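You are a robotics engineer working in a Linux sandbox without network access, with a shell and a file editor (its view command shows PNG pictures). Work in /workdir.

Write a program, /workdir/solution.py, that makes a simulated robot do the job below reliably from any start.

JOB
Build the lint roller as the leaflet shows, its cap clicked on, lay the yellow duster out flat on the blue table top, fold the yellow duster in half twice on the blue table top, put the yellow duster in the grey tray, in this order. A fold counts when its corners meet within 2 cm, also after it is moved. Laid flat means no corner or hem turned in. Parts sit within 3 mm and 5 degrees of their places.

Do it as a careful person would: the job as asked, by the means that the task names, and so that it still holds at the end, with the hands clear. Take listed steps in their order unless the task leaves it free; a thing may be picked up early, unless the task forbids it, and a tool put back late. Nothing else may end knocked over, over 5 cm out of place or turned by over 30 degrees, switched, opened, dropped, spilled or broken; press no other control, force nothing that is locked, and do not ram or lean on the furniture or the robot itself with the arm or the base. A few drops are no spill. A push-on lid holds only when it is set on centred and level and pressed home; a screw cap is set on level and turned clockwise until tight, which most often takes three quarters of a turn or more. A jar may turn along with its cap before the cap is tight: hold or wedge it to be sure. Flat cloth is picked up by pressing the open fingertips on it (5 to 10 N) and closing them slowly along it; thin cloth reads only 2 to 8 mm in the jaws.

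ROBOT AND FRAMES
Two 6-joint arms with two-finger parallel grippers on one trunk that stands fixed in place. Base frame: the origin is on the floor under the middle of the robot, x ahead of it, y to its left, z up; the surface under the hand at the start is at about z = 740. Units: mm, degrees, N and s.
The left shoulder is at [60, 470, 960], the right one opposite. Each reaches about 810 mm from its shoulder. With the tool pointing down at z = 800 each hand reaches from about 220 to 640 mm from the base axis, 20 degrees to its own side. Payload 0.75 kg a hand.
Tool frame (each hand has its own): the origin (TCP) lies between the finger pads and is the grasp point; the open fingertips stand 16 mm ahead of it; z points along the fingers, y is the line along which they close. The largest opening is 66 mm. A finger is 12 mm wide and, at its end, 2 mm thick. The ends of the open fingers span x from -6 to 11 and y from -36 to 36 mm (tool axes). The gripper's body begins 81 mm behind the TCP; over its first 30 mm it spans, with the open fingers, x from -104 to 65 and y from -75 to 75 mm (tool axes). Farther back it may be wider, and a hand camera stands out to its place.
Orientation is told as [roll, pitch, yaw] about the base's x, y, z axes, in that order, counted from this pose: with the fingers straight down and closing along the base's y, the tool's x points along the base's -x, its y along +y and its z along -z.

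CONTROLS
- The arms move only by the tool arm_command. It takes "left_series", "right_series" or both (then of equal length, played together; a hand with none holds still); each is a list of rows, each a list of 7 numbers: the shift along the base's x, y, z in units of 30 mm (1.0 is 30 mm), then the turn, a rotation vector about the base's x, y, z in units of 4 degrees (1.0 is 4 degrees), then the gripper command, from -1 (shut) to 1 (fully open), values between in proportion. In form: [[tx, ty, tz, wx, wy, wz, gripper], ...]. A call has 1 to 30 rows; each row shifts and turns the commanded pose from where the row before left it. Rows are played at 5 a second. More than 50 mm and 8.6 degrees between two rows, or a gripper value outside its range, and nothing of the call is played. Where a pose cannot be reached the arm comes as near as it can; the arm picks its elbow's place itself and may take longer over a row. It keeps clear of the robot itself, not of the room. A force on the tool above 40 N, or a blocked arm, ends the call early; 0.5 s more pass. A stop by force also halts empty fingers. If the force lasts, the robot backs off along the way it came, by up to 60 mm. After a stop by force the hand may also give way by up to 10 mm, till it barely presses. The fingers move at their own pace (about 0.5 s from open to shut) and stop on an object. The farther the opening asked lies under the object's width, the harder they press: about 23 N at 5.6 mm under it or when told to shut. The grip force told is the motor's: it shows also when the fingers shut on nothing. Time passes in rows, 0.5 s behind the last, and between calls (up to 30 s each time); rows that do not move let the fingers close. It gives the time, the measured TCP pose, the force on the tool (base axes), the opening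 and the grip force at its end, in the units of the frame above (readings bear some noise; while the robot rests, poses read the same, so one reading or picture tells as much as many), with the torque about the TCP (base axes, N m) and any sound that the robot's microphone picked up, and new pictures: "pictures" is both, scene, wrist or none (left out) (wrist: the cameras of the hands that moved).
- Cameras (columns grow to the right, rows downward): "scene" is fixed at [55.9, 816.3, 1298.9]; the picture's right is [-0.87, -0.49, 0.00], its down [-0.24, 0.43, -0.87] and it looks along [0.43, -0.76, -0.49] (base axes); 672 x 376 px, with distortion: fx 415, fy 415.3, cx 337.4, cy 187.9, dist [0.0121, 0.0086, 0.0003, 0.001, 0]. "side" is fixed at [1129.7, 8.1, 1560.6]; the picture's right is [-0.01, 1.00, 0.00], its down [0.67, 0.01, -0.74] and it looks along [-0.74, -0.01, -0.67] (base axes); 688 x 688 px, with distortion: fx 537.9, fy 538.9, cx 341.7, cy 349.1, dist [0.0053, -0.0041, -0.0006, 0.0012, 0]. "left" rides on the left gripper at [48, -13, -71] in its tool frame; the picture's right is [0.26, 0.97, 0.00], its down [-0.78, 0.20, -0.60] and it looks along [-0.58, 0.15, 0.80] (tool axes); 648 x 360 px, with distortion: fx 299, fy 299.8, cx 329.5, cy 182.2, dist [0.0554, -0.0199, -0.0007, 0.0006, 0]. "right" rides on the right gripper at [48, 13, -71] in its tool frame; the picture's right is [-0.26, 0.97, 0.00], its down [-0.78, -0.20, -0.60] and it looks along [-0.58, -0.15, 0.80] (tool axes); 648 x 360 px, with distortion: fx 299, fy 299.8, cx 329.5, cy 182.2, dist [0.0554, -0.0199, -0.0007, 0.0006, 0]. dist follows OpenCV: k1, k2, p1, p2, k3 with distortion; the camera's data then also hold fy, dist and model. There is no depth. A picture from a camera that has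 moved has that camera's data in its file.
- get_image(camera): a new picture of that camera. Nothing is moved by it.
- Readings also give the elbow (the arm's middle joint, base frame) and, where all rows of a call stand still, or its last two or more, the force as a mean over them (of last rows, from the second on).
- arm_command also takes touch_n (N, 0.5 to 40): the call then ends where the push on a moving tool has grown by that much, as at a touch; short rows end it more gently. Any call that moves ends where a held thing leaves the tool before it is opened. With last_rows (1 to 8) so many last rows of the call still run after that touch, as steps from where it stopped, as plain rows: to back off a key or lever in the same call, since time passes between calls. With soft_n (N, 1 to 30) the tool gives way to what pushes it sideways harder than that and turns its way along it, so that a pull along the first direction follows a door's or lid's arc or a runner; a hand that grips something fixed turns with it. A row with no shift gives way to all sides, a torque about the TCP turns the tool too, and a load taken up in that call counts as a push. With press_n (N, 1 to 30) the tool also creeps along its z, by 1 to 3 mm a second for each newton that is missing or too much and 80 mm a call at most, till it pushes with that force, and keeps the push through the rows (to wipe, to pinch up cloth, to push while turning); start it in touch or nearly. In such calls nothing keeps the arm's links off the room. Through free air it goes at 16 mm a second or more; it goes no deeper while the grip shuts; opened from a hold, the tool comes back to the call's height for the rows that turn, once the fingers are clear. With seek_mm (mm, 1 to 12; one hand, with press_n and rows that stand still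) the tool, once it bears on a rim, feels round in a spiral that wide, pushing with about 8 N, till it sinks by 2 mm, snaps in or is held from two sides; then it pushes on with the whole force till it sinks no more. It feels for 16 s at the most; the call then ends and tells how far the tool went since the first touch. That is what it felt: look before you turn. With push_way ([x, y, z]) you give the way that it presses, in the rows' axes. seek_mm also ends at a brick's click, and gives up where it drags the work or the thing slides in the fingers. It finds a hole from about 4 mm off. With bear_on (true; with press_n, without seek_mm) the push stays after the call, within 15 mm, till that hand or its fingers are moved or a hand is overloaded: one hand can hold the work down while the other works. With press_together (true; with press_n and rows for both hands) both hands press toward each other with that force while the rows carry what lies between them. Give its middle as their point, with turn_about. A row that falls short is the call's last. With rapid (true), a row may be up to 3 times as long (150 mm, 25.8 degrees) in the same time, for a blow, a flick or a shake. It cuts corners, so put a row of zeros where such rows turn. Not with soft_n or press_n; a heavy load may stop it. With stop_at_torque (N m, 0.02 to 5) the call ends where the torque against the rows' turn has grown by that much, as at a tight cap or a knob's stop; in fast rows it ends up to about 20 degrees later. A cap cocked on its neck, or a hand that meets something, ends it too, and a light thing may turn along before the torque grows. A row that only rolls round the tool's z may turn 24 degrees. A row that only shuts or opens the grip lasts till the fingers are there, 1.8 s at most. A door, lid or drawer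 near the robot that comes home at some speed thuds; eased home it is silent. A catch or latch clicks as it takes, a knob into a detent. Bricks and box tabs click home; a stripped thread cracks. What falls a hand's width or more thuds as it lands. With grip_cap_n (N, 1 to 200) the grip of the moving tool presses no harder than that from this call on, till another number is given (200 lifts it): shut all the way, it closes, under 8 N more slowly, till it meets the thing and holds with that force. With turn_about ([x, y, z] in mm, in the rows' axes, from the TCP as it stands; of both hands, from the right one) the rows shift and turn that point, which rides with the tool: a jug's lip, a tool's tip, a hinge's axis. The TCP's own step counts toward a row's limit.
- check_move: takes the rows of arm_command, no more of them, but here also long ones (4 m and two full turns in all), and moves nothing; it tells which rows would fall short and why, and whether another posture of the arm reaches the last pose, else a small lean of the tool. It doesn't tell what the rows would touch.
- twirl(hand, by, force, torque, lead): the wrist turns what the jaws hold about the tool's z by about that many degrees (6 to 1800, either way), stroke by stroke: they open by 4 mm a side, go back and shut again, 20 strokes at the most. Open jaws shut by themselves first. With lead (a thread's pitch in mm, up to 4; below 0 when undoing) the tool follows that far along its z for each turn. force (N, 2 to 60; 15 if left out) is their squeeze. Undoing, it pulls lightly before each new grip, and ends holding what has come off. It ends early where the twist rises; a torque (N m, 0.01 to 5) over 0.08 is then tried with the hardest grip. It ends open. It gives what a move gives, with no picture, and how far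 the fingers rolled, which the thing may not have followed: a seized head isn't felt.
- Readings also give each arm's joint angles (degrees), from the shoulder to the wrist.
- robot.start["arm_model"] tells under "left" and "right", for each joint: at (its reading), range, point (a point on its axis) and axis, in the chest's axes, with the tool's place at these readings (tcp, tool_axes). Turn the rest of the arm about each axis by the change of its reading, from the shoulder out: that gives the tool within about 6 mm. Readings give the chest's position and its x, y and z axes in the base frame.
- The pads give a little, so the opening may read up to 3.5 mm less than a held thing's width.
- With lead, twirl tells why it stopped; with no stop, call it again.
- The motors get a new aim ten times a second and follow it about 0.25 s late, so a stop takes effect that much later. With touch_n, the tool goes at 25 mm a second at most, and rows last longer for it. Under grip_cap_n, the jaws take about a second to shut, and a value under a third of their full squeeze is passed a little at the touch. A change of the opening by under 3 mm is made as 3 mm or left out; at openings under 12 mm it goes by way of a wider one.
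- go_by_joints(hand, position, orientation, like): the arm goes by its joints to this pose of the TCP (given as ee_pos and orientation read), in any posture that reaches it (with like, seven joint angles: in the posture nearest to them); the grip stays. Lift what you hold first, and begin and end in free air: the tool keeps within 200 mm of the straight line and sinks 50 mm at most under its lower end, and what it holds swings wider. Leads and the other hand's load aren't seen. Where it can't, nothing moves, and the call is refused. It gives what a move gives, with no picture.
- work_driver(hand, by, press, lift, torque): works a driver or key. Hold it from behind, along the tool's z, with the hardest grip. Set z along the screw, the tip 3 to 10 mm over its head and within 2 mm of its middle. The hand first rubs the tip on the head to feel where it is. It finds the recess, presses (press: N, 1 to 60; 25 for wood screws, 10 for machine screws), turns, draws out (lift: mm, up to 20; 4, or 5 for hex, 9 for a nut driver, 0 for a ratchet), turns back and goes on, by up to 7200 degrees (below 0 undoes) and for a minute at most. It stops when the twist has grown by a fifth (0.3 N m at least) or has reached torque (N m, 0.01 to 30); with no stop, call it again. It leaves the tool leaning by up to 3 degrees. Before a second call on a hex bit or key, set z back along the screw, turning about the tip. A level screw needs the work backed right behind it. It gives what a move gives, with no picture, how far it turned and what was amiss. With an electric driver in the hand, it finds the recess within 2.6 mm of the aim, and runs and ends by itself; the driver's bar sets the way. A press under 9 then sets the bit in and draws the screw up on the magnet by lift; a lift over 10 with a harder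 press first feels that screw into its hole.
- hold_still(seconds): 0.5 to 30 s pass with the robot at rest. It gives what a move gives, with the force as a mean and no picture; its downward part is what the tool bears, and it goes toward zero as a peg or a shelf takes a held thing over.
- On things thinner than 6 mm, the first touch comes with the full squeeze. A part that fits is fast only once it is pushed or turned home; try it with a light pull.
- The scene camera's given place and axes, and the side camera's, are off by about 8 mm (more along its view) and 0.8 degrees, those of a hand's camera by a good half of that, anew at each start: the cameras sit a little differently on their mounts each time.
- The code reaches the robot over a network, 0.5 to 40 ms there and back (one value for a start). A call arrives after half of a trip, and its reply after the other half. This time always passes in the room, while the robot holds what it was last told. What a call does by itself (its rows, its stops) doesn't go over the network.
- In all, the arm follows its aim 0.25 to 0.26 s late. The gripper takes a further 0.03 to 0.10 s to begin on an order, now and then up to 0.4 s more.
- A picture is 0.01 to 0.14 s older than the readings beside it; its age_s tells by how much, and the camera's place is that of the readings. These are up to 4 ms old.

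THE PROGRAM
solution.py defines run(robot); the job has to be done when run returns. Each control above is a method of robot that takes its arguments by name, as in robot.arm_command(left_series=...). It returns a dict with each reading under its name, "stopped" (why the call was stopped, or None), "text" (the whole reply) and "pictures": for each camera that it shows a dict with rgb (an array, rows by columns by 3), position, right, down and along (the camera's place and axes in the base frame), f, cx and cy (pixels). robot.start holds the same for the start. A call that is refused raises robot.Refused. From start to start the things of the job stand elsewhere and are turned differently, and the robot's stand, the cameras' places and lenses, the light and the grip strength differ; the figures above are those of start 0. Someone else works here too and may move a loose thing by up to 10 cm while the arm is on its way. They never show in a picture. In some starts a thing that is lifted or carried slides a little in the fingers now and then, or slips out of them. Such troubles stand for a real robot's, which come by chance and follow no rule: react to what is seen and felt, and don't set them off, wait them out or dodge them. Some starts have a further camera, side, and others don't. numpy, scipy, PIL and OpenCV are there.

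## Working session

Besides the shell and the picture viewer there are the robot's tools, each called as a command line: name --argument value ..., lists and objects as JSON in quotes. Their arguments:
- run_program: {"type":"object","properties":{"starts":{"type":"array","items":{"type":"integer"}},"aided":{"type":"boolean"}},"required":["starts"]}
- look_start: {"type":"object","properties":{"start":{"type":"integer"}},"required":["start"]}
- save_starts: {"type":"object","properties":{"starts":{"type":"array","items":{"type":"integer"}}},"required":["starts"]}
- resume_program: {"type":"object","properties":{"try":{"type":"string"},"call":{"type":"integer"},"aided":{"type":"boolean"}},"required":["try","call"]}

Start 0 reads:
time_s: 0.0
left_ee_pos: [347.0, 232.9, 1046.8]
left_orientation: [0.6, 0.9, -0.1]
left_force: [-0.2, -0.2, -0.2]
left_ft_torque: [-0.03, 0.02, -0.02]
left_grip_width: 65.9
left_finger_force: 0.1
left_joint angles: [39.5, 3.3, 0.0, 88.6, 0.1, 89.3, 39.3]
left_elbow: [119.1, 420.8, 1255.9]
right_ee_pos: [342.4, -83.0, 1020.3]
right_orientation: [-1.1, 0.8, 0.3]
right_force: [0.6, 0.9, -0.3]
right_ft_torque: [0.02, 0.01, 0.01]
right_grip_width: 65.9
right_finger_force: 0.1
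right_joint angles: [53.9, 25.9, 0.0, 61.1, 0.0, 94.5, 53.5]
right_elbow: [168.9, -321.0, 1204.1]
chest position: [0.0, 0.1, 960.0]
chest axes: [[1.0, 0.0, 0.0], [0.0, 1.0, 0.0], [0.0, 0.0, 1.0]]
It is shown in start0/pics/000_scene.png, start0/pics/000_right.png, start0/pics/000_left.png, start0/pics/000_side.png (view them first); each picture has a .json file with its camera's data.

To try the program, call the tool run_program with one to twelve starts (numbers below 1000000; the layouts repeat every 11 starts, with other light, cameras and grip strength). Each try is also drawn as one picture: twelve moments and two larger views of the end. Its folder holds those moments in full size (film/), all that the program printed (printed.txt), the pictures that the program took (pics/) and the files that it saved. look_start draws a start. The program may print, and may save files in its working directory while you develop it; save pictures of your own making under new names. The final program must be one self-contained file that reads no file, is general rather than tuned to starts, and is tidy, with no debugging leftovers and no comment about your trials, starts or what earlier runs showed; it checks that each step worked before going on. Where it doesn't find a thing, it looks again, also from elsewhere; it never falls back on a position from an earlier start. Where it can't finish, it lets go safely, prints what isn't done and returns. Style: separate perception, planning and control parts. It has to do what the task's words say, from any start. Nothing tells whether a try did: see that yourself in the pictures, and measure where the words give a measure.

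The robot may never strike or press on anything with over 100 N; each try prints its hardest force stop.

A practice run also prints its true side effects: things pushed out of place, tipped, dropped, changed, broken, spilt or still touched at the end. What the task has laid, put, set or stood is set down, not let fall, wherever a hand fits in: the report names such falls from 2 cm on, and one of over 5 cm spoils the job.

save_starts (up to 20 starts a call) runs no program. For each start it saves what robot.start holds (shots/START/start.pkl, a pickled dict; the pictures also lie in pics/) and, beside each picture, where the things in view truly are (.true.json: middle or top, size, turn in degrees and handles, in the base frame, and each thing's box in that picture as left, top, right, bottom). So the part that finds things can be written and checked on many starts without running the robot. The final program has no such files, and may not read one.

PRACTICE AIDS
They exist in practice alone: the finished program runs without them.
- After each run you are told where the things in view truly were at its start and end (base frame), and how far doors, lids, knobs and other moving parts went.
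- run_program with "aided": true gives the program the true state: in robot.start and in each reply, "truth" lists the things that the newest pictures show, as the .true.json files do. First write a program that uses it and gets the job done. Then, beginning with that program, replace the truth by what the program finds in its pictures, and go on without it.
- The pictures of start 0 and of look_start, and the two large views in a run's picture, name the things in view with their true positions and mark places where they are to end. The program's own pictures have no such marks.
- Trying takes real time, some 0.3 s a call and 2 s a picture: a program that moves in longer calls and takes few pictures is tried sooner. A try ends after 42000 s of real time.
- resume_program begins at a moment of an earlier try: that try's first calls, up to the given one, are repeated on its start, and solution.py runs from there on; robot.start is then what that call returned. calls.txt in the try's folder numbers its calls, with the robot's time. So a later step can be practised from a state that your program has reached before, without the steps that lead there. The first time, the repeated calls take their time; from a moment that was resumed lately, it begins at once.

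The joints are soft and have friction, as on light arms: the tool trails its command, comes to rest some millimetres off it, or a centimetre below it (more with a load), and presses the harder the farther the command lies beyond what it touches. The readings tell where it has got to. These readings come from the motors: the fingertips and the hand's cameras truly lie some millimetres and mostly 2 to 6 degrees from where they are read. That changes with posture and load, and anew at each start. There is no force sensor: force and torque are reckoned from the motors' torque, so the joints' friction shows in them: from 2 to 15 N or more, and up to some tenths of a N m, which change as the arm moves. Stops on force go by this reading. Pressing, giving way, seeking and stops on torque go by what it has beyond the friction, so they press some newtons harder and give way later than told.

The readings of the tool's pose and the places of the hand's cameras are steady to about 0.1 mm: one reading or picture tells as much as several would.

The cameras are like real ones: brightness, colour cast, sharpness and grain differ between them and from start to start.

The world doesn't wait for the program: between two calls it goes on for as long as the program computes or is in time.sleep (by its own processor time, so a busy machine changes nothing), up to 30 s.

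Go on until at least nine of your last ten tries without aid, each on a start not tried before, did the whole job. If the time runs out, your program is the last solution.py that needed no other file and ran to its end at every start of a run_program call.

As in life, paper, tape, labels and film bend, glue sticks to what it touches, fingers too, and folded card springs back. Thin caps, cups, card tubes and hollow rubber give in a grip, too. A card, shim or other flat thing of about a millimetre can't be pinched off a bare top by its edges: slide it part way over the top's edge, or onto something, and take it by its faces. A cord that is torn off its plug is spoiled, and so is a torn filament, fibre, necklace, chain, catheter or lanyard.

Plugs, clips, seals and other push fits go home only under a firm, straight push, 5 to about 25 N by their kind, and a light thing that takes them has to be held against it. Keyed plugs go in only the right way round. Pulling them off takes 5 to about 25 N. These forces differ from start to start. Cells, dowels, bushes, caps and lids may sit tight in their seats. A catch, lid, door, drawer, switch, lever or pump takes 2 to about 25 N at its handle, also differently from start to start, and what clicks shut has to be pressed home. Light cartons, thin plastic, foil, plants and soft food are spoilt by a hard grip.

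```bash
cd /workdir; ls -laR . | head -50; for f in start0/pics/*.json; do echo $f; cat $f; echo; done; nproc; free -g; python3 -c "import cv2, scipy, numpy, sys; print(cv2.__version__, scipy.__version__, numpy.__version__, sys.version)"
```

```text
.:
total 16
drwxr-xr-x  4 agent agent 4096 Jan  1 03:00 .
drwxr-xr-x 22 root  root  4096 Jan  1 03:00 ..
drwxr-xr-x  2 agent agent 4096 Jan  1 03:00 pics
drwxr-xr-x  3 agent agent 4096 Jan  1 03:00 start0

./pics:
total 8
drwxr-xr-x 2 agent agent 4096 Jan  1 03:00 .
drwxr-xr-x 4 agent agent 4096 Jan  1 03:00 ..

./start0:
total 12
drwxr-xr-x 3 agent agent 4096 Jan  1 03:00 .
drwxr-xr-x 4 agent agent 4096 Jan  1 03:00 ..
drwxr-xr-x 2 agent agent 4096 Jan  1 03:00 pics

./start0/pics:
total 1464
drwxr-xr-x 2 agent agent   4096 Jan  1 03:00 .
drwxr-xr-x 3 agent agent   4096 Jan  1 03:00 ..
-rw-r--r-- 1 agent agent    275 Jan  1  1970 000_left.json
-rw-r--r-- 1 agent agent 289185 Jan  1  1970 000_left.png
-rw-r--r-- 1 agent agent    277 Jan  1  1970 000_right.json
-rw-r--r-- 1 agent agent 256880 Jan  1  1970 000_right.png
-rw-r--r-- 1 agent agent    268 Jan  1  1970 000_scene.json
-rw-r--r-- 1 agent agent 297484 Jan  1  1970 000_scene.png
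-rw-r--r-- 1 agent agent    273 Jan  1  1970 000_side.json
-rw-r--r-- 1 agent agent 623093 Jan  1  1970 000_side.png
start0/pics/000_left.json
{"position": [300.6, 220.1, 1118.5], "right": [-0.2537, 0.9673, 0.0135], "down": [0.7849, 0.1977, 0.5871], "along": [0.5652, 0.1595, -0.8094], "f": 299.0, "cx": 329.5, "cy": 182.2, "fy": 299.8, "dist": [0.0554, -0.0199, -0.0007, 0.0006, 0], "model": "radial", "age_s": 0.048}
start0/pics/000_right.json
{"position": [294.8, -68.5, 1092.3], "right": [0.2496, 0.9681, -0.0232], "down": [0.7849, -0.1882, 0.5903], "along": [0.5671, -0.1655, -0.8069], "f": 299.0, "cx": 329.5, "cy": 182.2, "fy": 299.8, "dist": [0.0554, -0.0199, -0.0007, 0.0006, 0], "model": "radial", "age_s": 0.032}
start0/pics/000_scene.json
{"position": [55.9, 816.3, 1298.9], "right": [-0.869, -0.4948, 0.0], "down": [-0.2448, 0.43, -0.869], "along": [0.4299, -0.7552, -0.4948], "f": 415.0, "cx": 337.4, "cy": 187.9, "fy": 415.3, "dist": [0.0121, 0.0086, 0.0003, 0.001, 0], "model": "radial", "age_s": 0.125}
start0/pics/000_side.json
{"position": [1129.7, 8.1, 1560.6], "right": [-0.0119, 0.9999, 0.0], "down": [0.6746, 0.008, -0.7381], "along": [-0.7381, -0.0088, -0.6747], "f": 537.9, "cx": 341.7, "cy": 349.1, "fy": 538.9, "dist": [0.0053, -0.0041, -0.0006, 0.0012, 0], "model": "radial", "age_s": 0.087}
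2
               total        used        free      shared  buff/cache   available
Mem:               3           0           3           0           0           3
Swap:              0           0           0
4.12.0 1.16.1 2.3.5 3.13.15 (main, Aug  5 2026, 12:25:43) [GCC 15.3.0]
```

View /workdir/start0/pics/000_scene.png

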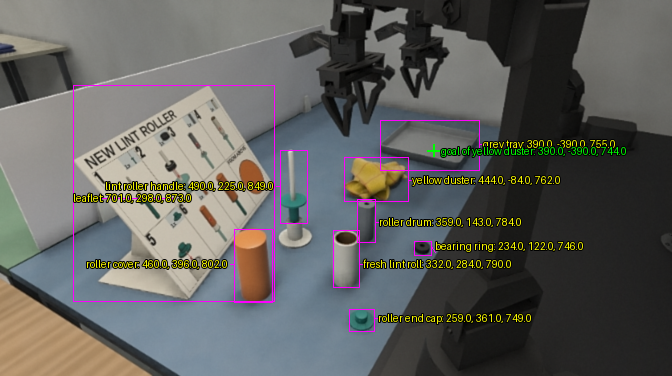

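View /workdir/start0/pics/000_side.png

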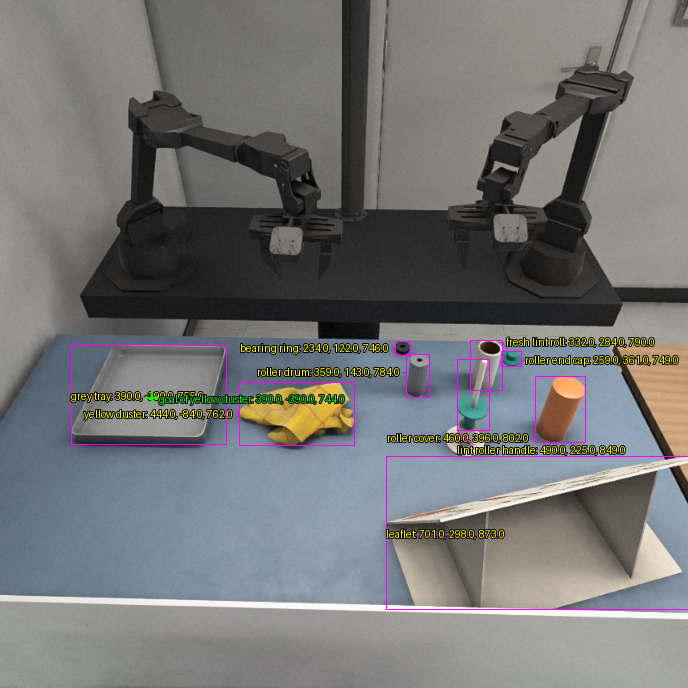

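View /workdir/start0/pics/000_left.png

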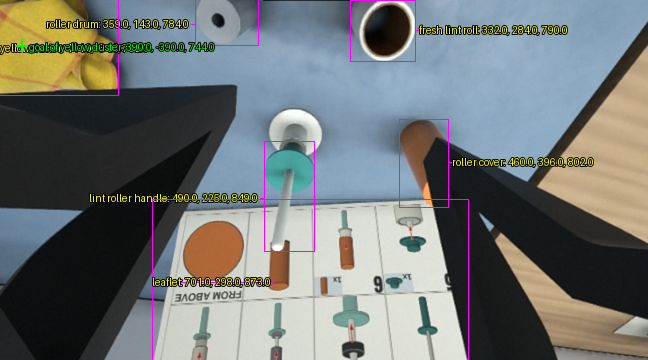

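View /workdir/start0/pics/000_right.png

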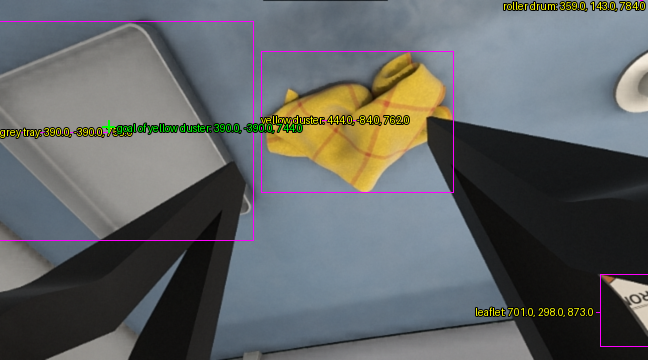

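save_starts --starts '[0,1,2,3,4,5,6,7,8,9,10,11,12,13,14,15,16,17,18,19]'

```text
shots/0: start.pkl, pics/000_scene.true.json, pics/000_right.true.json, pics/000_left.true.json, pics/000_side.true.json
shots/1: start.pkl, pics/000_scene.true.json, pics/000_right.true.json, pics/000_left.true.json, pics/000_side.true.json
shots/2: start.pkl, pics/000_scene.true.json, pics/000_right.true.json, pics/000_left.true.json, pics/000_side.true.json
shots/3: start.pkl, pics/000_scene.true.json, pics/000_right.true.json, pics/000_left.true.json, pics/000_side.true.json
shots/4: start.pkl, pics/000_scene.true.json, pics/000_right.true.json, pics/000_left.true.json, pics/000_side.true.json
shots/5: start.pkl, pics/000_scene.true.json, pics/000_right.true.json, pics/000_left.true.json, pics/000_side.true.json
shots/6: start.pkl, pics/000_scene.true.json, pics/000_right.true.json, pics/000_left.true.json, pics/000_side.true.json
shots/7: start.pkl, pics/000_scene.true.json, pics/000_right.true.json, pics/000_left.true.json, pics/000_side.true.json
shots/8: start.pkl, pics/000_scene.true.json, pics/000_right.true.json, pics/000_left.true.json, pics/000_side.true.json
shots/9: start.pkl, pics/000_scene.true.json, pics/000_right.true.json, pics/000_left.true.json, pics/000_side.true.json
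shots/10: start.pkl, pics/000_scene.true.json, pics/000_right.true.json, pics/000_left.true.json, pics/000_side.true.json
shots/11: start.pkl, pics/000_scene.true.json, pics/000_right.true.json, pics/000_left.true.json, pics/000_side.true.json
shots/12: start.pkl, pics/000_scene.true.json, pics/000_right.true.json, pics/000_left.true.json, pics/000_side.true.json
shots/13: start.pkl, pics/000_scene.true.json, pics/000_right.true.json, pics/000_left.true.json, pics/000_side.true.json
shots/14: start.pkl, pics/000_scene.true.json, pics/000_right.true.json, pics/000_left.true.json, pics/000_side.true.json
shots/15: start.pkl, pics/000_scene.true.json, pics/000_right.true.json, pics/000_left.true.json, pics/000_side.true.json
shots/16: start.pkl, pics/000_scene.true.json, pics/000_right.true.json, pics/000_left.true.json, pics/000_side.true.json
shots/17: start.pkl, pics/000_scene.true.json, pics/000_right.true.json, pics/000_left.true.json, pics/000_side.true.json
shots/18: start.pkl, pics/000_scene.true.json, pics/000_right.true.json, pics/000_left.true.json, pics/000_side.true.json
shots/19: start.pkl, pics/000_scene.true.json, pics/000_right.true.json, pics/000_left.true.json, pics/000_side.true.json
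```

```bash
cd /workdir; ls -R shots/0; cat shots/0/pics/000_scene.true.json; echo; python3 -c "
import pickle
d=pickle.load(open('shots/0/start.pkl','rb'))
for k,v in d.items():
    if k=='pictures':
        for c,p in v.items():
            print(c,{a:(b if a!='rgb' else b.shape) for a,b in p.items()})
    else: print(k,':',v)
"
```

```text
shots/0:
pics
start.pkl

shots/0/pics:
000_left.json
000_left.png
000_left.true.json
000_right.json
000_right.png
000_right.true.json
000_scene.json
000_scene.png
000_scene.true.json
000_side.json
000_side.png
000_side.true.json
{"time_s": 0.0, "things": [{"name": "roller drum", "centre": [359.0, 143.0, 784.0], "size": [37.0, 35.0, 88.0], "yaw": 127.0, "tilt": 0, "foot_top_z": [740.0, 828.0], "box": [357, 199, 375, 242]}, {"name": "bearing ring", "centre": [234.0, 122.0, 746.0], "size": [33.0, 31.0, 12.0], "yaw": 3.0, "tilt": 0, "foot_top_z": [740.0, 752.0], "box": [414, 241, 431, 255]}, {"name": "fresh lint roll", "centre": [332.0, 284.0, 790.0], "size": [47.0, 47.0, 100.0], "yaw": -126.0, "tilt": 0, "foot_top_z": [740.0, 840.0], "box": [333, 230, 359, 287]}, {"name": "roller cover", "centre": [460.0, 396.0, 802.0], "size": [55.0, 55.0, 125.0], "yaw": -13.0, "tilt": 0, "foot_top_z": [740.0, 865.0], "box": [234, 229, 272, 302]}, {"name": "roller end cap", "centre": [259.0, 361.0, 749.0], "size": [44.0, 42.0, 18.0], "yaw": 2.0, "tilt": 0, "foot_top_z": [740.0, 758.0], "box": [349, 309, 374, 331]}, {"name": "yellow duster", "centre": [444.0, -84.0, 762.0], "corners": [[485.0, 10.0, 771.0], [379.0, -18.0, 742.0], [399.0, -205.0, 741.0], [444.0, -209.0, 741.0]], "top_z": 802.0, "own_corners": [[485.0, 10.0, 771.0], [437.0, -81.0, 741.0], [375.0, -159.0, 743.0], [514.0, -82.0, 759.0]], "lies_open": 0.18, "box": [344, 157, 408, 201]}, {"name":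 "blue table top", "top": [560.0, -45.0, 740.0], "size": [1250.0, 700.0], "yaw": -90.0}, {"name": "tray", "top": [390.0, -390.0, 744.0], "size": [238.0, 238.0], "yaw": -90.0}, {"name": "lint roller handle", "centre": [490.0, 225.0, 849.0], "size": [56.0, 56.0, 207.0], "yaw": -90.0, "tilt": 0, "foot_top_z": [746.0, 953.0], "box": [280, 150, 307, 223]}, {"name": "grey tray", "centre": [390.0, -390.0, 755.0], "size": [250.0, 250.0, 30.0], "yaw": -90.0, "tilt": 0, "foot_top_z": [740.0, 770.0], "box": [380, 120, 479, 170]}, {"name": "leaflet", "centre": [701.0, 298.0, 873.0], "size": [420.0, 193.0, 265.0], "yaw": -74.0, "tilt": 0, "foot_top_z": [740.0, 1005.0], "box": [73, 85, 274, 301]}]}
stopped : None
text : time_s: 0.0
left_ee_pos: [347.0, 232.9, 1046.8]
left_orientation: [0.6, 0.9, -0.1]
left_force: [-0.2, -0.2, -0.2]
left_ft_torque: [-0.03, 0.02, -0.02]
left_grip_width: 65.9
left_finger_force: 0.1
left_joint angles: [39.5, 3.3, 0.0, 88.6, 0.1, 89.3, 39.3]
left_elbow: [119.1, 420.8, 1255.9]
right_ee_pos: [342.4, -83.0, 1020.3]
right_orientation: [-1.1, 0.8, 0.3]
right_force: [0.6, 0.9, -0.3]
right_ft_torque: [0.02, 0.01, 0.01]
right_grip_width: 65.9
right_finger_force: 0.1
right_joint angles: [53.9, 25.9, 0.0, 61.1, 0.0, 94.5, 53.5]
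right_elbow: [168.9, -321.0, 1204.1]
chest position: [0.0, 0.1, 960.0]
chest axes: [[1.0, 0.0, 0.0], [0.0, 1.0, 0.0], [0.0, 0.0, 1.0]]
time_s : 0.0
left_ee_pos : [347.0, 232.9, 1046.8]
left_orientation : [0.6, 0.9, -0.1]
left_force : [-0.2, -0.2, -0.2]
left_ft_torque : [-0.03, 0.02, -0.02]
left_grip_width : 65.9
left_finger_force : 0.1
left_joint angles : [39.5, 3.3, 0.0, 88.6, 0.1, 89.3, 39.3]
left_elbow : [119.1, 420.8, 1255.9]
right_ee_pos : [342.4, -83.0, 1020.3]
right_orientation : [-1.1, 0.8, 0.3]
right_force : [0.6, 0.9, -0.3]
right_ft_torque : [0.02, 0.01, 0.01]
right_grip_width : 65.9
right_finger_force : 0.1
right_joint angles : [53.9, 25.9, 0.0, 61.1, 0.0, 94.5, 53.5]
right_elbow : [168.9, -321.0, 1204.1]
chest position : [0.0, 0.1, 960.0]
chest axes : [[1.0, 0.0, 0.0], [0.0, 1.0, 0.0], [0.0, 0.0, 1.0]]
scene {'position': array([  55.9,  816.3, 1298.9]), 'right': array([-0.869 , -0.4948,  0.    ]), 'down': array([-0.2448,  0.43  , -0.869 ]), 'along': array([ 0.4299, -0.7552, -0.4948]), 'f': 415.0, 'cx': 337.4, 'cy': 187.9, 'fy': 415.3, 'dist': array([0.0121, 0.0086, 0.0003, 0.001 , 0.    ]), 'model': 'radial', 'age_s': 0.125, 'rgb': (376, 672, 3)}
right {'position': array([ 294.8,  -68.5, 1092.3]), 'right': array([ 0.2496,  0.9681, -0.0232]), 'down': array([ 0.7849, -0.1882,  0.5903]), 'along': array([ 0.5671, -0.1655, -0.8069]), 'f': 299.0, 'cx': 329.5, 'cy': 182.2, 'fy': 299.8, 'dist': array([ 0.0554, -0.0199, -0.0007,  0.0006,  0.    ]), 'model': 'radial', 'age_s': 0.032, 'rgb': (360, 648, 3)}
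left {'position': array([ 300.6,  220.1, 1118.5]), 'right': array([-0.2537,  0.9673,  0.0135]), 'down': array([0.7849, 0.1977, 0.5871]), 'along': array([ 0.5652,  0.1595, -0.8094]), 'f': 299.0, 'cx': 329.5, 'cy': 182.2, 'fy': 299.8, 'dist': array([ 0.0554, -0.0199, -0.0007,  0.0006,  0.    ]), 'model': 'radial', 'age_s': 0.048, 'rgb': (360, 648, 3)}
side {'position': array([1129.7,    8.1, 1560.6]), 'right': array([-0.0119,  0.9999,  0.    ]), 'down': array([ 0.6746,  0.008 , -0.7381]), 'along': array([-0.7381, -0.0088, -0.6747]), 'f': 537.9, 'cx': 341.7, 'cy': 349.1, 'fy': 538.9, 'dist': array([ 0.0053, -0.0041, -0.0006,  0.0012,  0.    ]), 'model': 'radial', 'age_s': 0.087, 'rgb': (688, 688, 3)}
arm_model : {'left': {'at': [39.53, 3.26, 0.0, 88.59, 0.1, 89.29, 39.33], 'range': [[-175.0, 175.0], [-104.0, 70.0], [0.0, 0.0], [2.0, 178.0], [-175.0, 175.0], [-105.0, 126.0], [-175.0, 175.0]], 'point': [[60.0, 470.0, -48.0], [60.0, 470.0, 0.0], [60.0, 470.0, 0.0], [119.0, 421.3, 296.1], [273.2, 294.1, 289.7], [350.3, 230.5, 286.5], [348.6, 231.7, 181.8]], 'axis': [[0.0, 0.0, -1.0], [0.6364, 0.7713, 0.0], [0.0, 0.0, 0.0], [0.6364, 0.7713, 0.0], [-0.7709, 0.6361, 0.0322], [0.6364, 0.7714, -0.0017], [0.0163, -0.0113, 0.9998]], 'slides': [False, False, False, False, False, False, False], 'tcp': [347.1, 232.7, 86.8], 'tool_axes': [[-0.9999, 0.0025, 0.0156], [0.0027, 0.9999, 0.0112], [-0.0155, 0.0113, -0.9998]]}, 'right': {'at': [53.9, 25.86, 0.0, 61.08, 0.04, 94.46, 53.51], 'range': [[-175.0, 175.0], [-104.0, 70.0], [0.0, 0.0], [2.0, 178.0], [-175.0, 175.0], [-105.0, 126.0], [-175.0, 175.0]], 'point': [[60.0, -470.0, -48.1], [60.0, -470.0, 0.0], [60.0, -470.0, 0.0], [168.7, -321.0, 244.0], [286.3, -159.6, 254.7], [345.2, -78.9, 260.0], [343.6, -80.9, 155.3]], 'axis': [[0.0, 0.0, 1.0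], [-0.808, 0.5891, 0.0], [0.0, 0.0, 0.0], [-0.808, 0.5891, 0.0], [0.5883, 0.8069, 0.0534], [-0.8081, 0.5891, 0.0006], [-0.0149, -0.0193, -0.9997]], 'slides': [False, False, False, False, False, False, False], 'tcp': [342.3, -82.8, 60.3], 'tool_axes': [[-0.9999, -0.0059, 0.0142], [-0.0062, 0.9998, -0.0192], [-0.0141, -0.0193, -0.9997]]}}
```

```bash
cd /workdir; mkdir -p view; cat > tools_mont.py <<'EOF'
import sys, pickle, json, numpy as np, cv2
def load(s): return pickle.load(open(f'/workdir/shots/{s}/start.pkl','rb'))
if __name__=='__main__':
    for s in range(20):
        d=load(s)
        print(s, list(d['pictures'].keys()), d['left_ee_pos'], d['right_ee_pos'], d['chest position'], np.round(d['pictures']['scene']['position']), d['pictures']['scene']['rgb'].shape, d['pictures']['left']['rgb'].shape, d['pictures']['left']['f'])
        th={}
        for c in d['pictures']:
            for t in json.load(open(f'shots/{s}/pics/000_{c}.true.json'))['things']: th[t['name']]=t
        for n,t in sorted(th.items()):
            print('    ',n,t.get('centre',t.get('top')),t.get('size'),t.get('yaw'),t.get('tilt'),t.get('foot_top_z'), t.get('own_corners',''), t.get('lies_open',''))
EOF
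python3 tools_mont.py | head -140
```

```text
0 ['scene', 'right', 'left', 'side'] [347.0, 232.9, 1046.8] [342.4, -83.0, 1020.3] [0.0, 0.1, 960.0] [  56.  816. 1299.] (376, 672, 3) (360, 648, 3) 299.0
     bearing ring [234.0, 122.0, 746.0] [33.0, 31.0, 12.0] 3.0 0 [740.0, 752.0]  
     blue table top [560.0, -45.0, 740.0] [1250.0, 700.0] -90.0 None None  
     fresh lint roll [332.0, 284.0, 790.0] [47.0, 47.0, 100.0] -126.0 0 [740.0, 840.0]  
     grey tray [390.0, -390.0, 755.0] [250.0, 250.0, 30.0] -90.0 0 [740.0, 770.0]  
     leaflet [701.0, 298.0, 873.0] [420.0, 193.0, 265.0] -74.0 0 [740.0, 1005.0]  
     lint roller handle [490.0, 225.0, 849.0] [56.0, 56.0, 207.0] -90.0 0 [746.0, 953.0]  
     roller cover [460.0, 396.0, 802.0] [55.0, 55.0, 125.0] -13.0 0 [740.0, 865.0]  
     roller drum [359.0, 143.0, 784.0] [37.0, 35.0, 88.0] 127.0 0 [740.0, 828.0]  
     roller end cap [259.0, 361.0, 749.0] [44.0, 42.0, 18.0] 2.0 0 [740.0, 758.0]  
     tray [390.0, -390.0, 744.0] [238.0, 238.0] -90.0 None None  
     yellow duster [444.0, -84.0, 762.0] None None None None [[485.0, 10.0, 771.0], [437.0, -81.0, 741.0], [375.0, -159.0, 743.0], [514.0, -82.0, 759.0]] 0.18
1 ['scene', 'right', 'left', 'side'] [307.1, 175.4, 1119.6] [338.2, -99.9, 1043.0] [0.0, -0.2, 960.1] [-112.  784. 1317.] (376, 672, 3) (360, 648, 3) 299.0
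     bearing ring [511.0, 365.0, 746.0] [33.0, 31.0, 12.0] 53.0 0 [740.0, 752.0]  
     fresh lint roll [301.0, 260.0, 790.0] [47.0, 47.0, 100.0] 88.0 0 [740.0, 840.0]  
     grey tray [440.0, -340.0, 755.0] [250.0, 250.0, 30.0] -90.0 0 [740.0, 770.0]  
     lint roller handle [540.0, 275.0, 849.0] [56.0, 56.0, 207.0] -90.0 0 [746.0, 953.0]  
     roller cover [377.0, 196.0, 802.0] [55.0, 55.0, 125.0] 178.0 0 [740.0, 865.0]  
     roller drum [360.0, 122.0, 784.0] [37.0, 35.0, 88.0] -81.0 0 [740.0, 828.0]  
     roller end cap [418.0, 327.0, 749.0] [44.0, 42.0, 18.0] 86.0 0 [740.0, 758.0]  
     tray [440.0, -340.0, 744.0] [238.0, 238.0] -90.0 None None  
     yellow duster [536.0, -24.0, 763.0] None None None None [[595.0, 71.0, 746.0], [526.0, -4.0, 741.0], [431.0, -62.0, 741.0], [600.0, -45.0, 761.0]] 0.18
2 ['scene', 'right', 'left', 'side'] [318.1, 155.4, 1062.3] [277.4, -81.3, 1082.4] [-0.1, 0.1, 960.0] [ 276.  944. 1347.] (376, 672, 3) (360, 648, 3) 299.0
     bearing ring [592.0, 145.0, 746.0] [33.0, 31.0, 12.0] -58.0 0 [740.0, 752.0]  
     blue table top [610.0, -45.0, 740.0] [1250.0, 700.0] -90.0 None None  
     fresh lint roll [532.0, 341.0, 790.0] [47.0, 47.0, 100.0] 6.0 0 [740.0, 840.0]  
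     lint roller handle [540.0, 225.0, 849.0] [56.0, 56.0, 207.0] -90.0 0 [746.0, 953.0]  
     roller cover [389.0, 171.0, 802.0] [55.0, 55.0, 125.0] 59.0 0 [740.0, 865.0]  
     roller drum [417.0, 47.0, 784.0] [37.0, 35.0, 88.0] 107.0 0 [740.0, 828.0]  
     roller end cap [491.0, 131.0, 749.0] [44.0, 42.0, 18.0] -148.0 0 [740.0, 758.0]  
     tray [440.0, -390.0, 744.0] [238.0, 238.0] -90.0 None None  
     yellow duster [489.0, -119.0, 763.0] None None None None [[559.0, -13.0, 761.0], [481.0, -103.0, 741.0], [383.0, -135.0, 741.0], [559.0, -143.0, 760.0]] 0.2
3 ['scene', 'right', 'left', 'side'] [293.7, 199.3, 1120.8] [332.6, -117.9, 1021.4] [0.0, -0.0, 960.0] [ 316.  960. 1258.] (376, 672, 3) (360, 648, 3) 299.0
     bearing ring [306.0, 338.0, 746.0] [33.0, 31.0, 12.0] -147.0 0 [740.0, 752.0]  
     blue table top [560.0, -45.0, 740.0] [1250.0, 700.0] -90.0 None None  
     fresh lint roll [402.0, 222.0, 790.0] [47.0, 47.0, 100.0] 15.0 0 [740.0, 840.0]  
     grey tray [390.0, -390.0, 755.0] [250.0, 250.0, 30.0] -90.0 0 [740.0, 770.0]  
     lint roller handle [490.0, 225.0, 849.0] [56.0, 56.0, 207.0] -90.0 0 [746.0, 953.0]  
     roller cover [610.0, 371.0, 802.0] [55.0, 55.0, 125.0] -35.0 0 [740.0, 865.0]  
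     roller drum [322.0, 169.0, 784.0] [37.0, 35.0, 88.0] -48.0 0 [740.0, 828.0]  
     roller end cap [212.0, 192.0, 749.0] [44.0, 42.0, 18.0] 137.0 0 [740.0, 758.0]  
     tray [390.0, -390.0, 744.0] [238.0, 238.0] -90.0 None None  
     yellow duster [517.0, -117.0, 762.0] None None None None [[605.0, -31.0, 768.0], [506.0, -91.0, 741.0], [398.0, -151.0, 741.0], [585.0, -128.0, 768.0]] 0.2
4 ['scene', 'right', 'left', 'side'] [364.8, 205.2, 1046.9] [339.5, -93.4, 1020.5] [0.1, 0.1, 959.8] [ -86. 1283. 1159.] (376, 672, 3) (360, 648, 3) 299.0
     bearing ring [523.0, 111.0, 746.0] [33.0, 31.0, 12.0] -113.0 0 [740.0, 752.0]  
     blue table top [560.0, 5.0, 740.0] [1250.0, 700.0] -90.0 None None  
     fresh lint roll [421.0, 366.0, 790.0] [47.0, 47.0, 100.0] -69.0 0 [740.0, 840.0]  
     grey tray [390.0, -340.0, 755.0] [250.0, 250.0, 30.0] -90.0 0 [740.0, 770.0]  
     leaflet [713.0, 275.0, 873.0] [420.0, 193.0, 265.0] -107.0 0 [740.0, 1005.0]  
     lint roller handle [490.0, 275.0, 849.0] [56.0, 56.0, 207.0] -90.0 0 [746.0, 953.0]  
     roller cover [262.0, 370.0, 802.0] [55.0, 55.0, 125.0] 33.0 0 [740.0, 865.0]  
     roller drum [251.0, 101.0, 784.0] [37.0, 35.0, 88.0] -35.0 0 [740.0, 828.0]  
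     roller end cap [434.0, 210.0, 749.0] [44.0, 42.0, 18.0] 3.0 0 [740.0, 758.0]  
     tray [390.0, -340.0, 744.0] [238.0, 238.0] -90.0 None None  
     yellow duster [494.0, -39.0, 763.0] None None None None [[543.0, 60.0, 745.0], [477.0, -35.0, 741.0], [392.0, -89.0, 742.0], [566.0, -65.0, 742.0]] 0.18
5 ['scene', 'right', 'left', 'side'] [333.5, 350.2, 1064.0] [349.7, -38.5, 1019.6] [0.0, 0.1, 960.0] [ 157. 1355. 1238.] (376, 672, 3) (360, 648, 3) 299.0
     bearing ring [302.0, 156.0, 746.0] [33.0, 31.0, 12.0] 130.0 0 [740.0, 752.0]  
     blue table top [510.0, 5.0, 740.0] [1250.0, 700.0] -90.0 None None  
     fresh lint roll [336.0, 308.0, 790.0] [47.0, 47.0, 100.0] -88.0 0 [740.0, 840.0]  
     grey tray [340.0, -340.0, 755.0] [250.0, 250.0, 30.0] -90.0 0 [740.0, 770.0]  
     leaflet [637.0, 366.0, 873.0] [420.0, 193.0, 265.0] -99.0 0 [740.0, 1005.0]  
     lint roller handle [440.0, 275.0, 849.0] [56.0, 56.0, 207.0] -90.0 0 [746.0, 953.0]  
     roller cover [456.0, 469.0, 802.0] [55.0, 55.0, 125.0] -41.0 0 [740.0, 865.0]  
     roller drum [413.0, 390.0, 784.0] [37.0, 35.0, 88.0] 163.0 0 [740.0, 828.0]  
     roller end cap [225.0, 356.0, 749.0] [44.0, 42.0, 18.0] 158.0 0 [740.0, 758.0]  
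     tray [340.0, -340.0, 744.0] [238.0, 238.0] -90.0 None None  
     yellow duster [383.0, -14.0, 761.0] None None None None [[452.0, 73.0, 748.0], [373.0, -22.0, 741.0], [281.0, -45.0, 742.0], [448.0, -35.0, 749.0]] 0.18
6 ['scene', 'right', 'left', 'side'] [314.9, 162.1, 1075.4] [282.0, -61.1, 1090.2] [0.0, -0.1, 960.1] [-498.  391. 1272.] (376, 672, 3) (360, 648, 3) 299.0
     bearing ring [315.0, 154.0, 746.0] [33.0, 31.0, 12.0] 12.0 0 [740.0, 752.0]  
     blue table top [510.0, -45.0, 740.0] [1250.0, 700.0] -90.0 None None  
     fresh lint roll [294.0, 307.0, 790.0] [47.0, 47.0, 100.0] 143.0 0 [740.0, 840.0]  
     lint roller handle [440.0, 225.0, 849.0] [56.0, 56.0, 207.0] -90.0 0 [746.0, 953.0]  
     roller cover [383.0, 344.0, 802.0] [55.0, 55.0, 125.0] 117.0 0 [740.0, 865.0]  
     roller drum [306.0, 225.0, 784.0] [37.0, 35.0, 88.0] -10.0 0 [740.0, 828.0]  
     roller end cap [458.0, 108.0, 749.0] [44.0, 42.0, 18.0] -11.0 0 [740.0, 758.0]  
     tray [340.0, -390.0, 744.0] [238.0, 238.0] -90.0 None None  
     yellow duster [422.0, -101.0, 760.0] None None None None [[473.0, -1.0, 754.0], [415.0, -100.0, 741.0], [336.0, -178.0, 741.0], [451.0, -89.0, 790.0]] 0.18
7 ['scene', 'right', 'left', 'side'] [330.4, 125.6, 1021.3] [321.0, -147.8, 1021.9] [0.0, -0.1, 959.8] [-360.  517. 1292.] (376, 672, 3) (360, 648, 3) 299.0
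     bearing ring [357.0, 27.0, 746.0] [33.0, 31.0, 12.0] -159.0 0 [740.0, 752.0]  
     blue table top [560.0, -145.0, 740.0] [1250.0, 700.0] -90.0 None None  
     fresh lint roll [316.0, 329.0, 790.0] [47.0, 47.0, 100.0] -138.0 0 [740.0, 840.0]  
     grey tray [390.0, -490.0, 755.0] [250.0, 250.0, 30.0] -90.0 0 [740.0, 770.0]  
     leaflet [684.0, 126.0, 873.0] [420.0, 193.0, 265.0] -88.0 0 [740.0, 1005.0]  
     lint roller handle [490.0, 125.0, 849.0] [56.0, 56.0, 207.0] -90.0 0 [746.0, 953.0]  
     roller cover [491.0, 236.0, 802.0] [55.0, 55.0, 125.0] -123.0 0 [740.0, 865.0]  
     roller drum [394.0, 209.0, 784.0] [37.0, 35.0, 88.0] 146.0 0 [740.0, 828.0]  
     roller end cap [293.0, 104.0, 749.0] [44.0, 42.0, 18.0] -70.0 0 [740.0, 758.0]  
     tray [390.0, -490.0, 744.0] [238.0, 238.0] -90.0 None None  
     yellow duster [516.0, -216.0, 761.0] None None None None [[553.0, -104.0, 762.0], [509.0, -210.0, 741.0], [432.0, -316.0, 741.0], [584.0, -200.0, 750.0]] 0.18
8 ['scene', 'right', 'left', 'side'] [366.6, 201.4, 1021.9] [275.9, -85.9, 1076.3] [-0.0, -0.2, 959.8] [-431. 1815. 1867.] (376, 672, 3) (360, 648, 3) 299.0
     bearing ring [421.0, 382.0, 746.0] [33.0, 31.0, 12.0] 118.0 0 [740.0, 752.0]  
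     blue table top [560.0, -95.0, 740.0] [1250.0, 700.0] -90.0 None None  
     fresh lint roll [259.0, 358.0, 790.0] [47.0, 47.0, 100.0] 22.0 0 [740.0, 840.0]  
     lint roller handle [490.0, 175.0, 849.0] [56.0, 56.0, 207.0] -90.0 0 [746.0, 953.0]  
     roller cover [397.0, 261.0, 802.0] [55.0, 55.0, 125.0] -131.0 0 [740.0, 865.0]  
     roller drum [483.0, 105.0, 784.0] [37.0, 35.0, 88.0] 107.0 0 [740.0, 828.0]  
     roller end cap [393.0, 124.0, 749.0] [44.0, 42.0, 18.0] -100.0 0 [740.0, 758.0]  
     tray [390.0, -440.0, 744.0] [238.0, 238.0] -90.0 None None  
     yellow duster [448.0, -138.0, 758.0] None None None None [[474.0, -24.0, 763.0], [438.0, -124.0, 741.0], [386.0, -263.0, 741.0], [515.0, -126.0, 773.0]] 0.18
9 ['scene', 'right', 'left', 'side'] [265.7, 116.0, 1078.1] [326.0, -134.7, 1021.7] [-0.1, -0.0, 960.1] [ 192.  889. 1141.] (376, 672, 3) (360, 648, 3) 299.0
     bearing ring [303.0, 370.0, 746.0] [33.0, 31.0, 12.0] -155.0 0 [740.0, 752.0]  
     blue table top [560.0, -95.0, 740.0] [1250.0, 700.0] -90.0 None None  
     fresh lint roll [278.0, -59.0, 790.0] [47.0, 47.0, 100.0] -131.0 0 [740.0, 840.0]  
     grey tray [390.0, -440.0, 755.0] [250.0, 250.0, 30.0] -90.0 0 [740.0, 770.0]  
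     lint roller handle [490.0, 175.0, 849.0] [56.0, 56.0, 207.0] -90.0 0 [746.0, 953.0]  
     roller cover [270.0, 251.0, 802.0] [55.0, 55.0, 125.0] 89.0 0 [740.0, 865.0]  
     roller drum [344.0, 177.0, 784.0] [37.0, 35.0, 88.0] -156.0 0 [740.0, 828.0]  
     roller end cap [423.0, 366.0, 749.0] [44.0, 42.0, 18.0] 129.0 0 [740.0, 758.0]  
     tray [390.0, -440.0, 744.0] [238.0, 238.0] -90.0 None None  
     yellow duster [507.0, -85.0, 758.0] None None None None [[542.0, 35.0, 759.0], [503.0, -64.0, 741.0], [428.0, -197.0, 741.0], [565.0, -73.0, 797.0]] 0.2
10 ['scene', 'right', 'left', 'side'] [267.3, 111.6, 1069.0] [272.0, -97.9, 1085.6] [0.0, -0.2, 959.9] [ 312.  925. 1308.] (376, 672, 3) (360, 648, 3) 299.0
     bearing ring [391.0, 42.0, 746.0] [33.0, 31.0, 12.0] 112.0 0 [740.0, 752.0]  
     blue table top [560.0, -45.0, 740.0] [1250.0, 700.0] -90.0 None None  
     fresh lint roll [481.0, 116.0, 790.0] [47.0, 47.0, 100.0] 69.0 0 [740.0, 840.0]  
     lint roller handle [490.0, 225.0, 849.0] [56.0, 56.0, 207.0] -90.0 0 [746.0, 953.0]  
     roller cover [302.0, 302.0, 802.0] [55.0, 55.0, 125.0] -10.0 0 [740.0, 865.0]  
     roller drum [400.0, 141.0, 784.0] [37.0, 35.0, 88.0] -29.0 0 [740.0, 828.0]  
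     roller end cap [328.0, 136.0, 749.0] [44.0, 42.0, 18.0] -124.0 0 [740.0, 758.0]  
     tray [390.0, -390.0, 744.0] [238.0, 238.0] -90.0 None None  
     yellow duster [462.0, -98.0, 761.0] None None None None [[515.0, 9.0, 756.0], [451.0, -92.0, 741.0], [358.0, -149.0, 741.0], [531.0, -105.0, 769.0]] 0.19
11 ['scene', 'right', 'left', 'side'] [340.6, 242.3, 1068.0] [337.6, -101.2, 1020.5] [-0.1, -0.0, 960.1] [1268. -145. 1312.] (376, 672, 3) (360, 648, 3) 299.0
     bearing ring [234.0, 122.0, 746.0] [33.0, 31.0, 12.0] 3.0 0 [740.0, 752.0]  
     blue table top [560.0, -45.0, 740.0] [1250.0, 700.0] -90.0 None None  
     fresh lint roll [332.0, 284.0, 790.0] [47.0, 47.0, 100.0] -126.0 0 [740.0, 840.0]  
     grey tray [390.0, -390.0, 755.0] [250.0, 250.0, 30.0] -90.0 0 [740.0, 770.0]  
     leaflet [701.0, 298.0, 873.0] [420.0, 193.0, 265.0] -74.0 0 [740.0, 1005.0]  
     lint roller handle [490.0, 225.0, 849.0] [56.0, 56.0, 207.0] -90.0 0 [746.0, 953.0]  
     roller cover [460.0, 396.0, 802.0] [55.0, 55.0, 125.0] -13.0 0 [740.0, 865.0]  
     roller drum [359.0, 143.0, 784.0] [37.0, 35.0, 88.0] 127.0 0 [740.0, 828.0]  
     roller end cap [259.0, 361.0, 749.0] [44.0, 42.0, 18.0] 2.0 0 [740.0, 758.0]  
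     tray [390.0, -390.0, 744.0] [238.0, 238.0] -90.0 None None  
     yellow duster [444.0, -84.0, 762.0] None None None None [[485.0, 10.0, 771.0], [437.0, -81.0, 741.0], [375.0, -159.0, 743.0], [514.0, -82.0, 759.0]] 0.18
12 ['scene', 'right', 'left', 'side'] [384.2, 254.5, 1022.4] [338.6, -97.6, 1020.5] [0.1, -0.0, 960.0] [ 114.  874. 1336.] (376, 672, 3) (360, 648, 3) 299.0
     bearing ring [511.0, 365.0, 746.0] [33.0, 31.0, 12.0] 53.0 0 [740.0, 752.0]  
     blue table top [610.0, 5.0, 740.0] [1250.0, 700.0] -90.0 None None  
     fresh lint roll [301.0, 260.0, 790.0] [47.0, 47.0, 100.0] 88.0 0 [740.0, 840.0]  
     grey tray [440.0, -340.0, 755.0] [250.0, 250.0, 30.0] -90.0 0 [740.0, 770.0]  
     leaflet [752.0, 322.0, 873.0] [420.0, 193.0, 265.0] -79.0 0 [740.0, 1005.0]  
     lint roller handle [540.0, 275.0, 849.0] [56.0, 56.0, 207.0] -90.0 0 [746.0, 953.0]  
     roller cover [377.0, 196.0, 802.0] [55.0, 55.0, 125.0] 178.0 0 [740.0, 865.0]  
```

```bash
cd /workdir; python3 -c "
import pickle,cv2,numpy as np
from tools_mont import load
ims=[]
for s in range(12):
    im=load(s)['pictures']['scene']['rgb'].copy()
    im=cv2.resize(im,(672,376))
    cv2.putText(im,str(s),(10,30),0,1,(255,0,0),2)
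    ims.append(im)
m=np.vstack([np.hstack(ims[i*3:i*3+3]) for i in range(4)])
cv2.imwrite('view/m.png',m[...,::-1])
im=load(0)['pictures']['scene']['rgb']
cv2.imwrite('view/a.png',cv2.resize(im[70:340,60:460],None,fx=4,fy=4,interpolation=cv2.INTER_CUBIC)[...,::-1])
"
```

```text
(no output)
```

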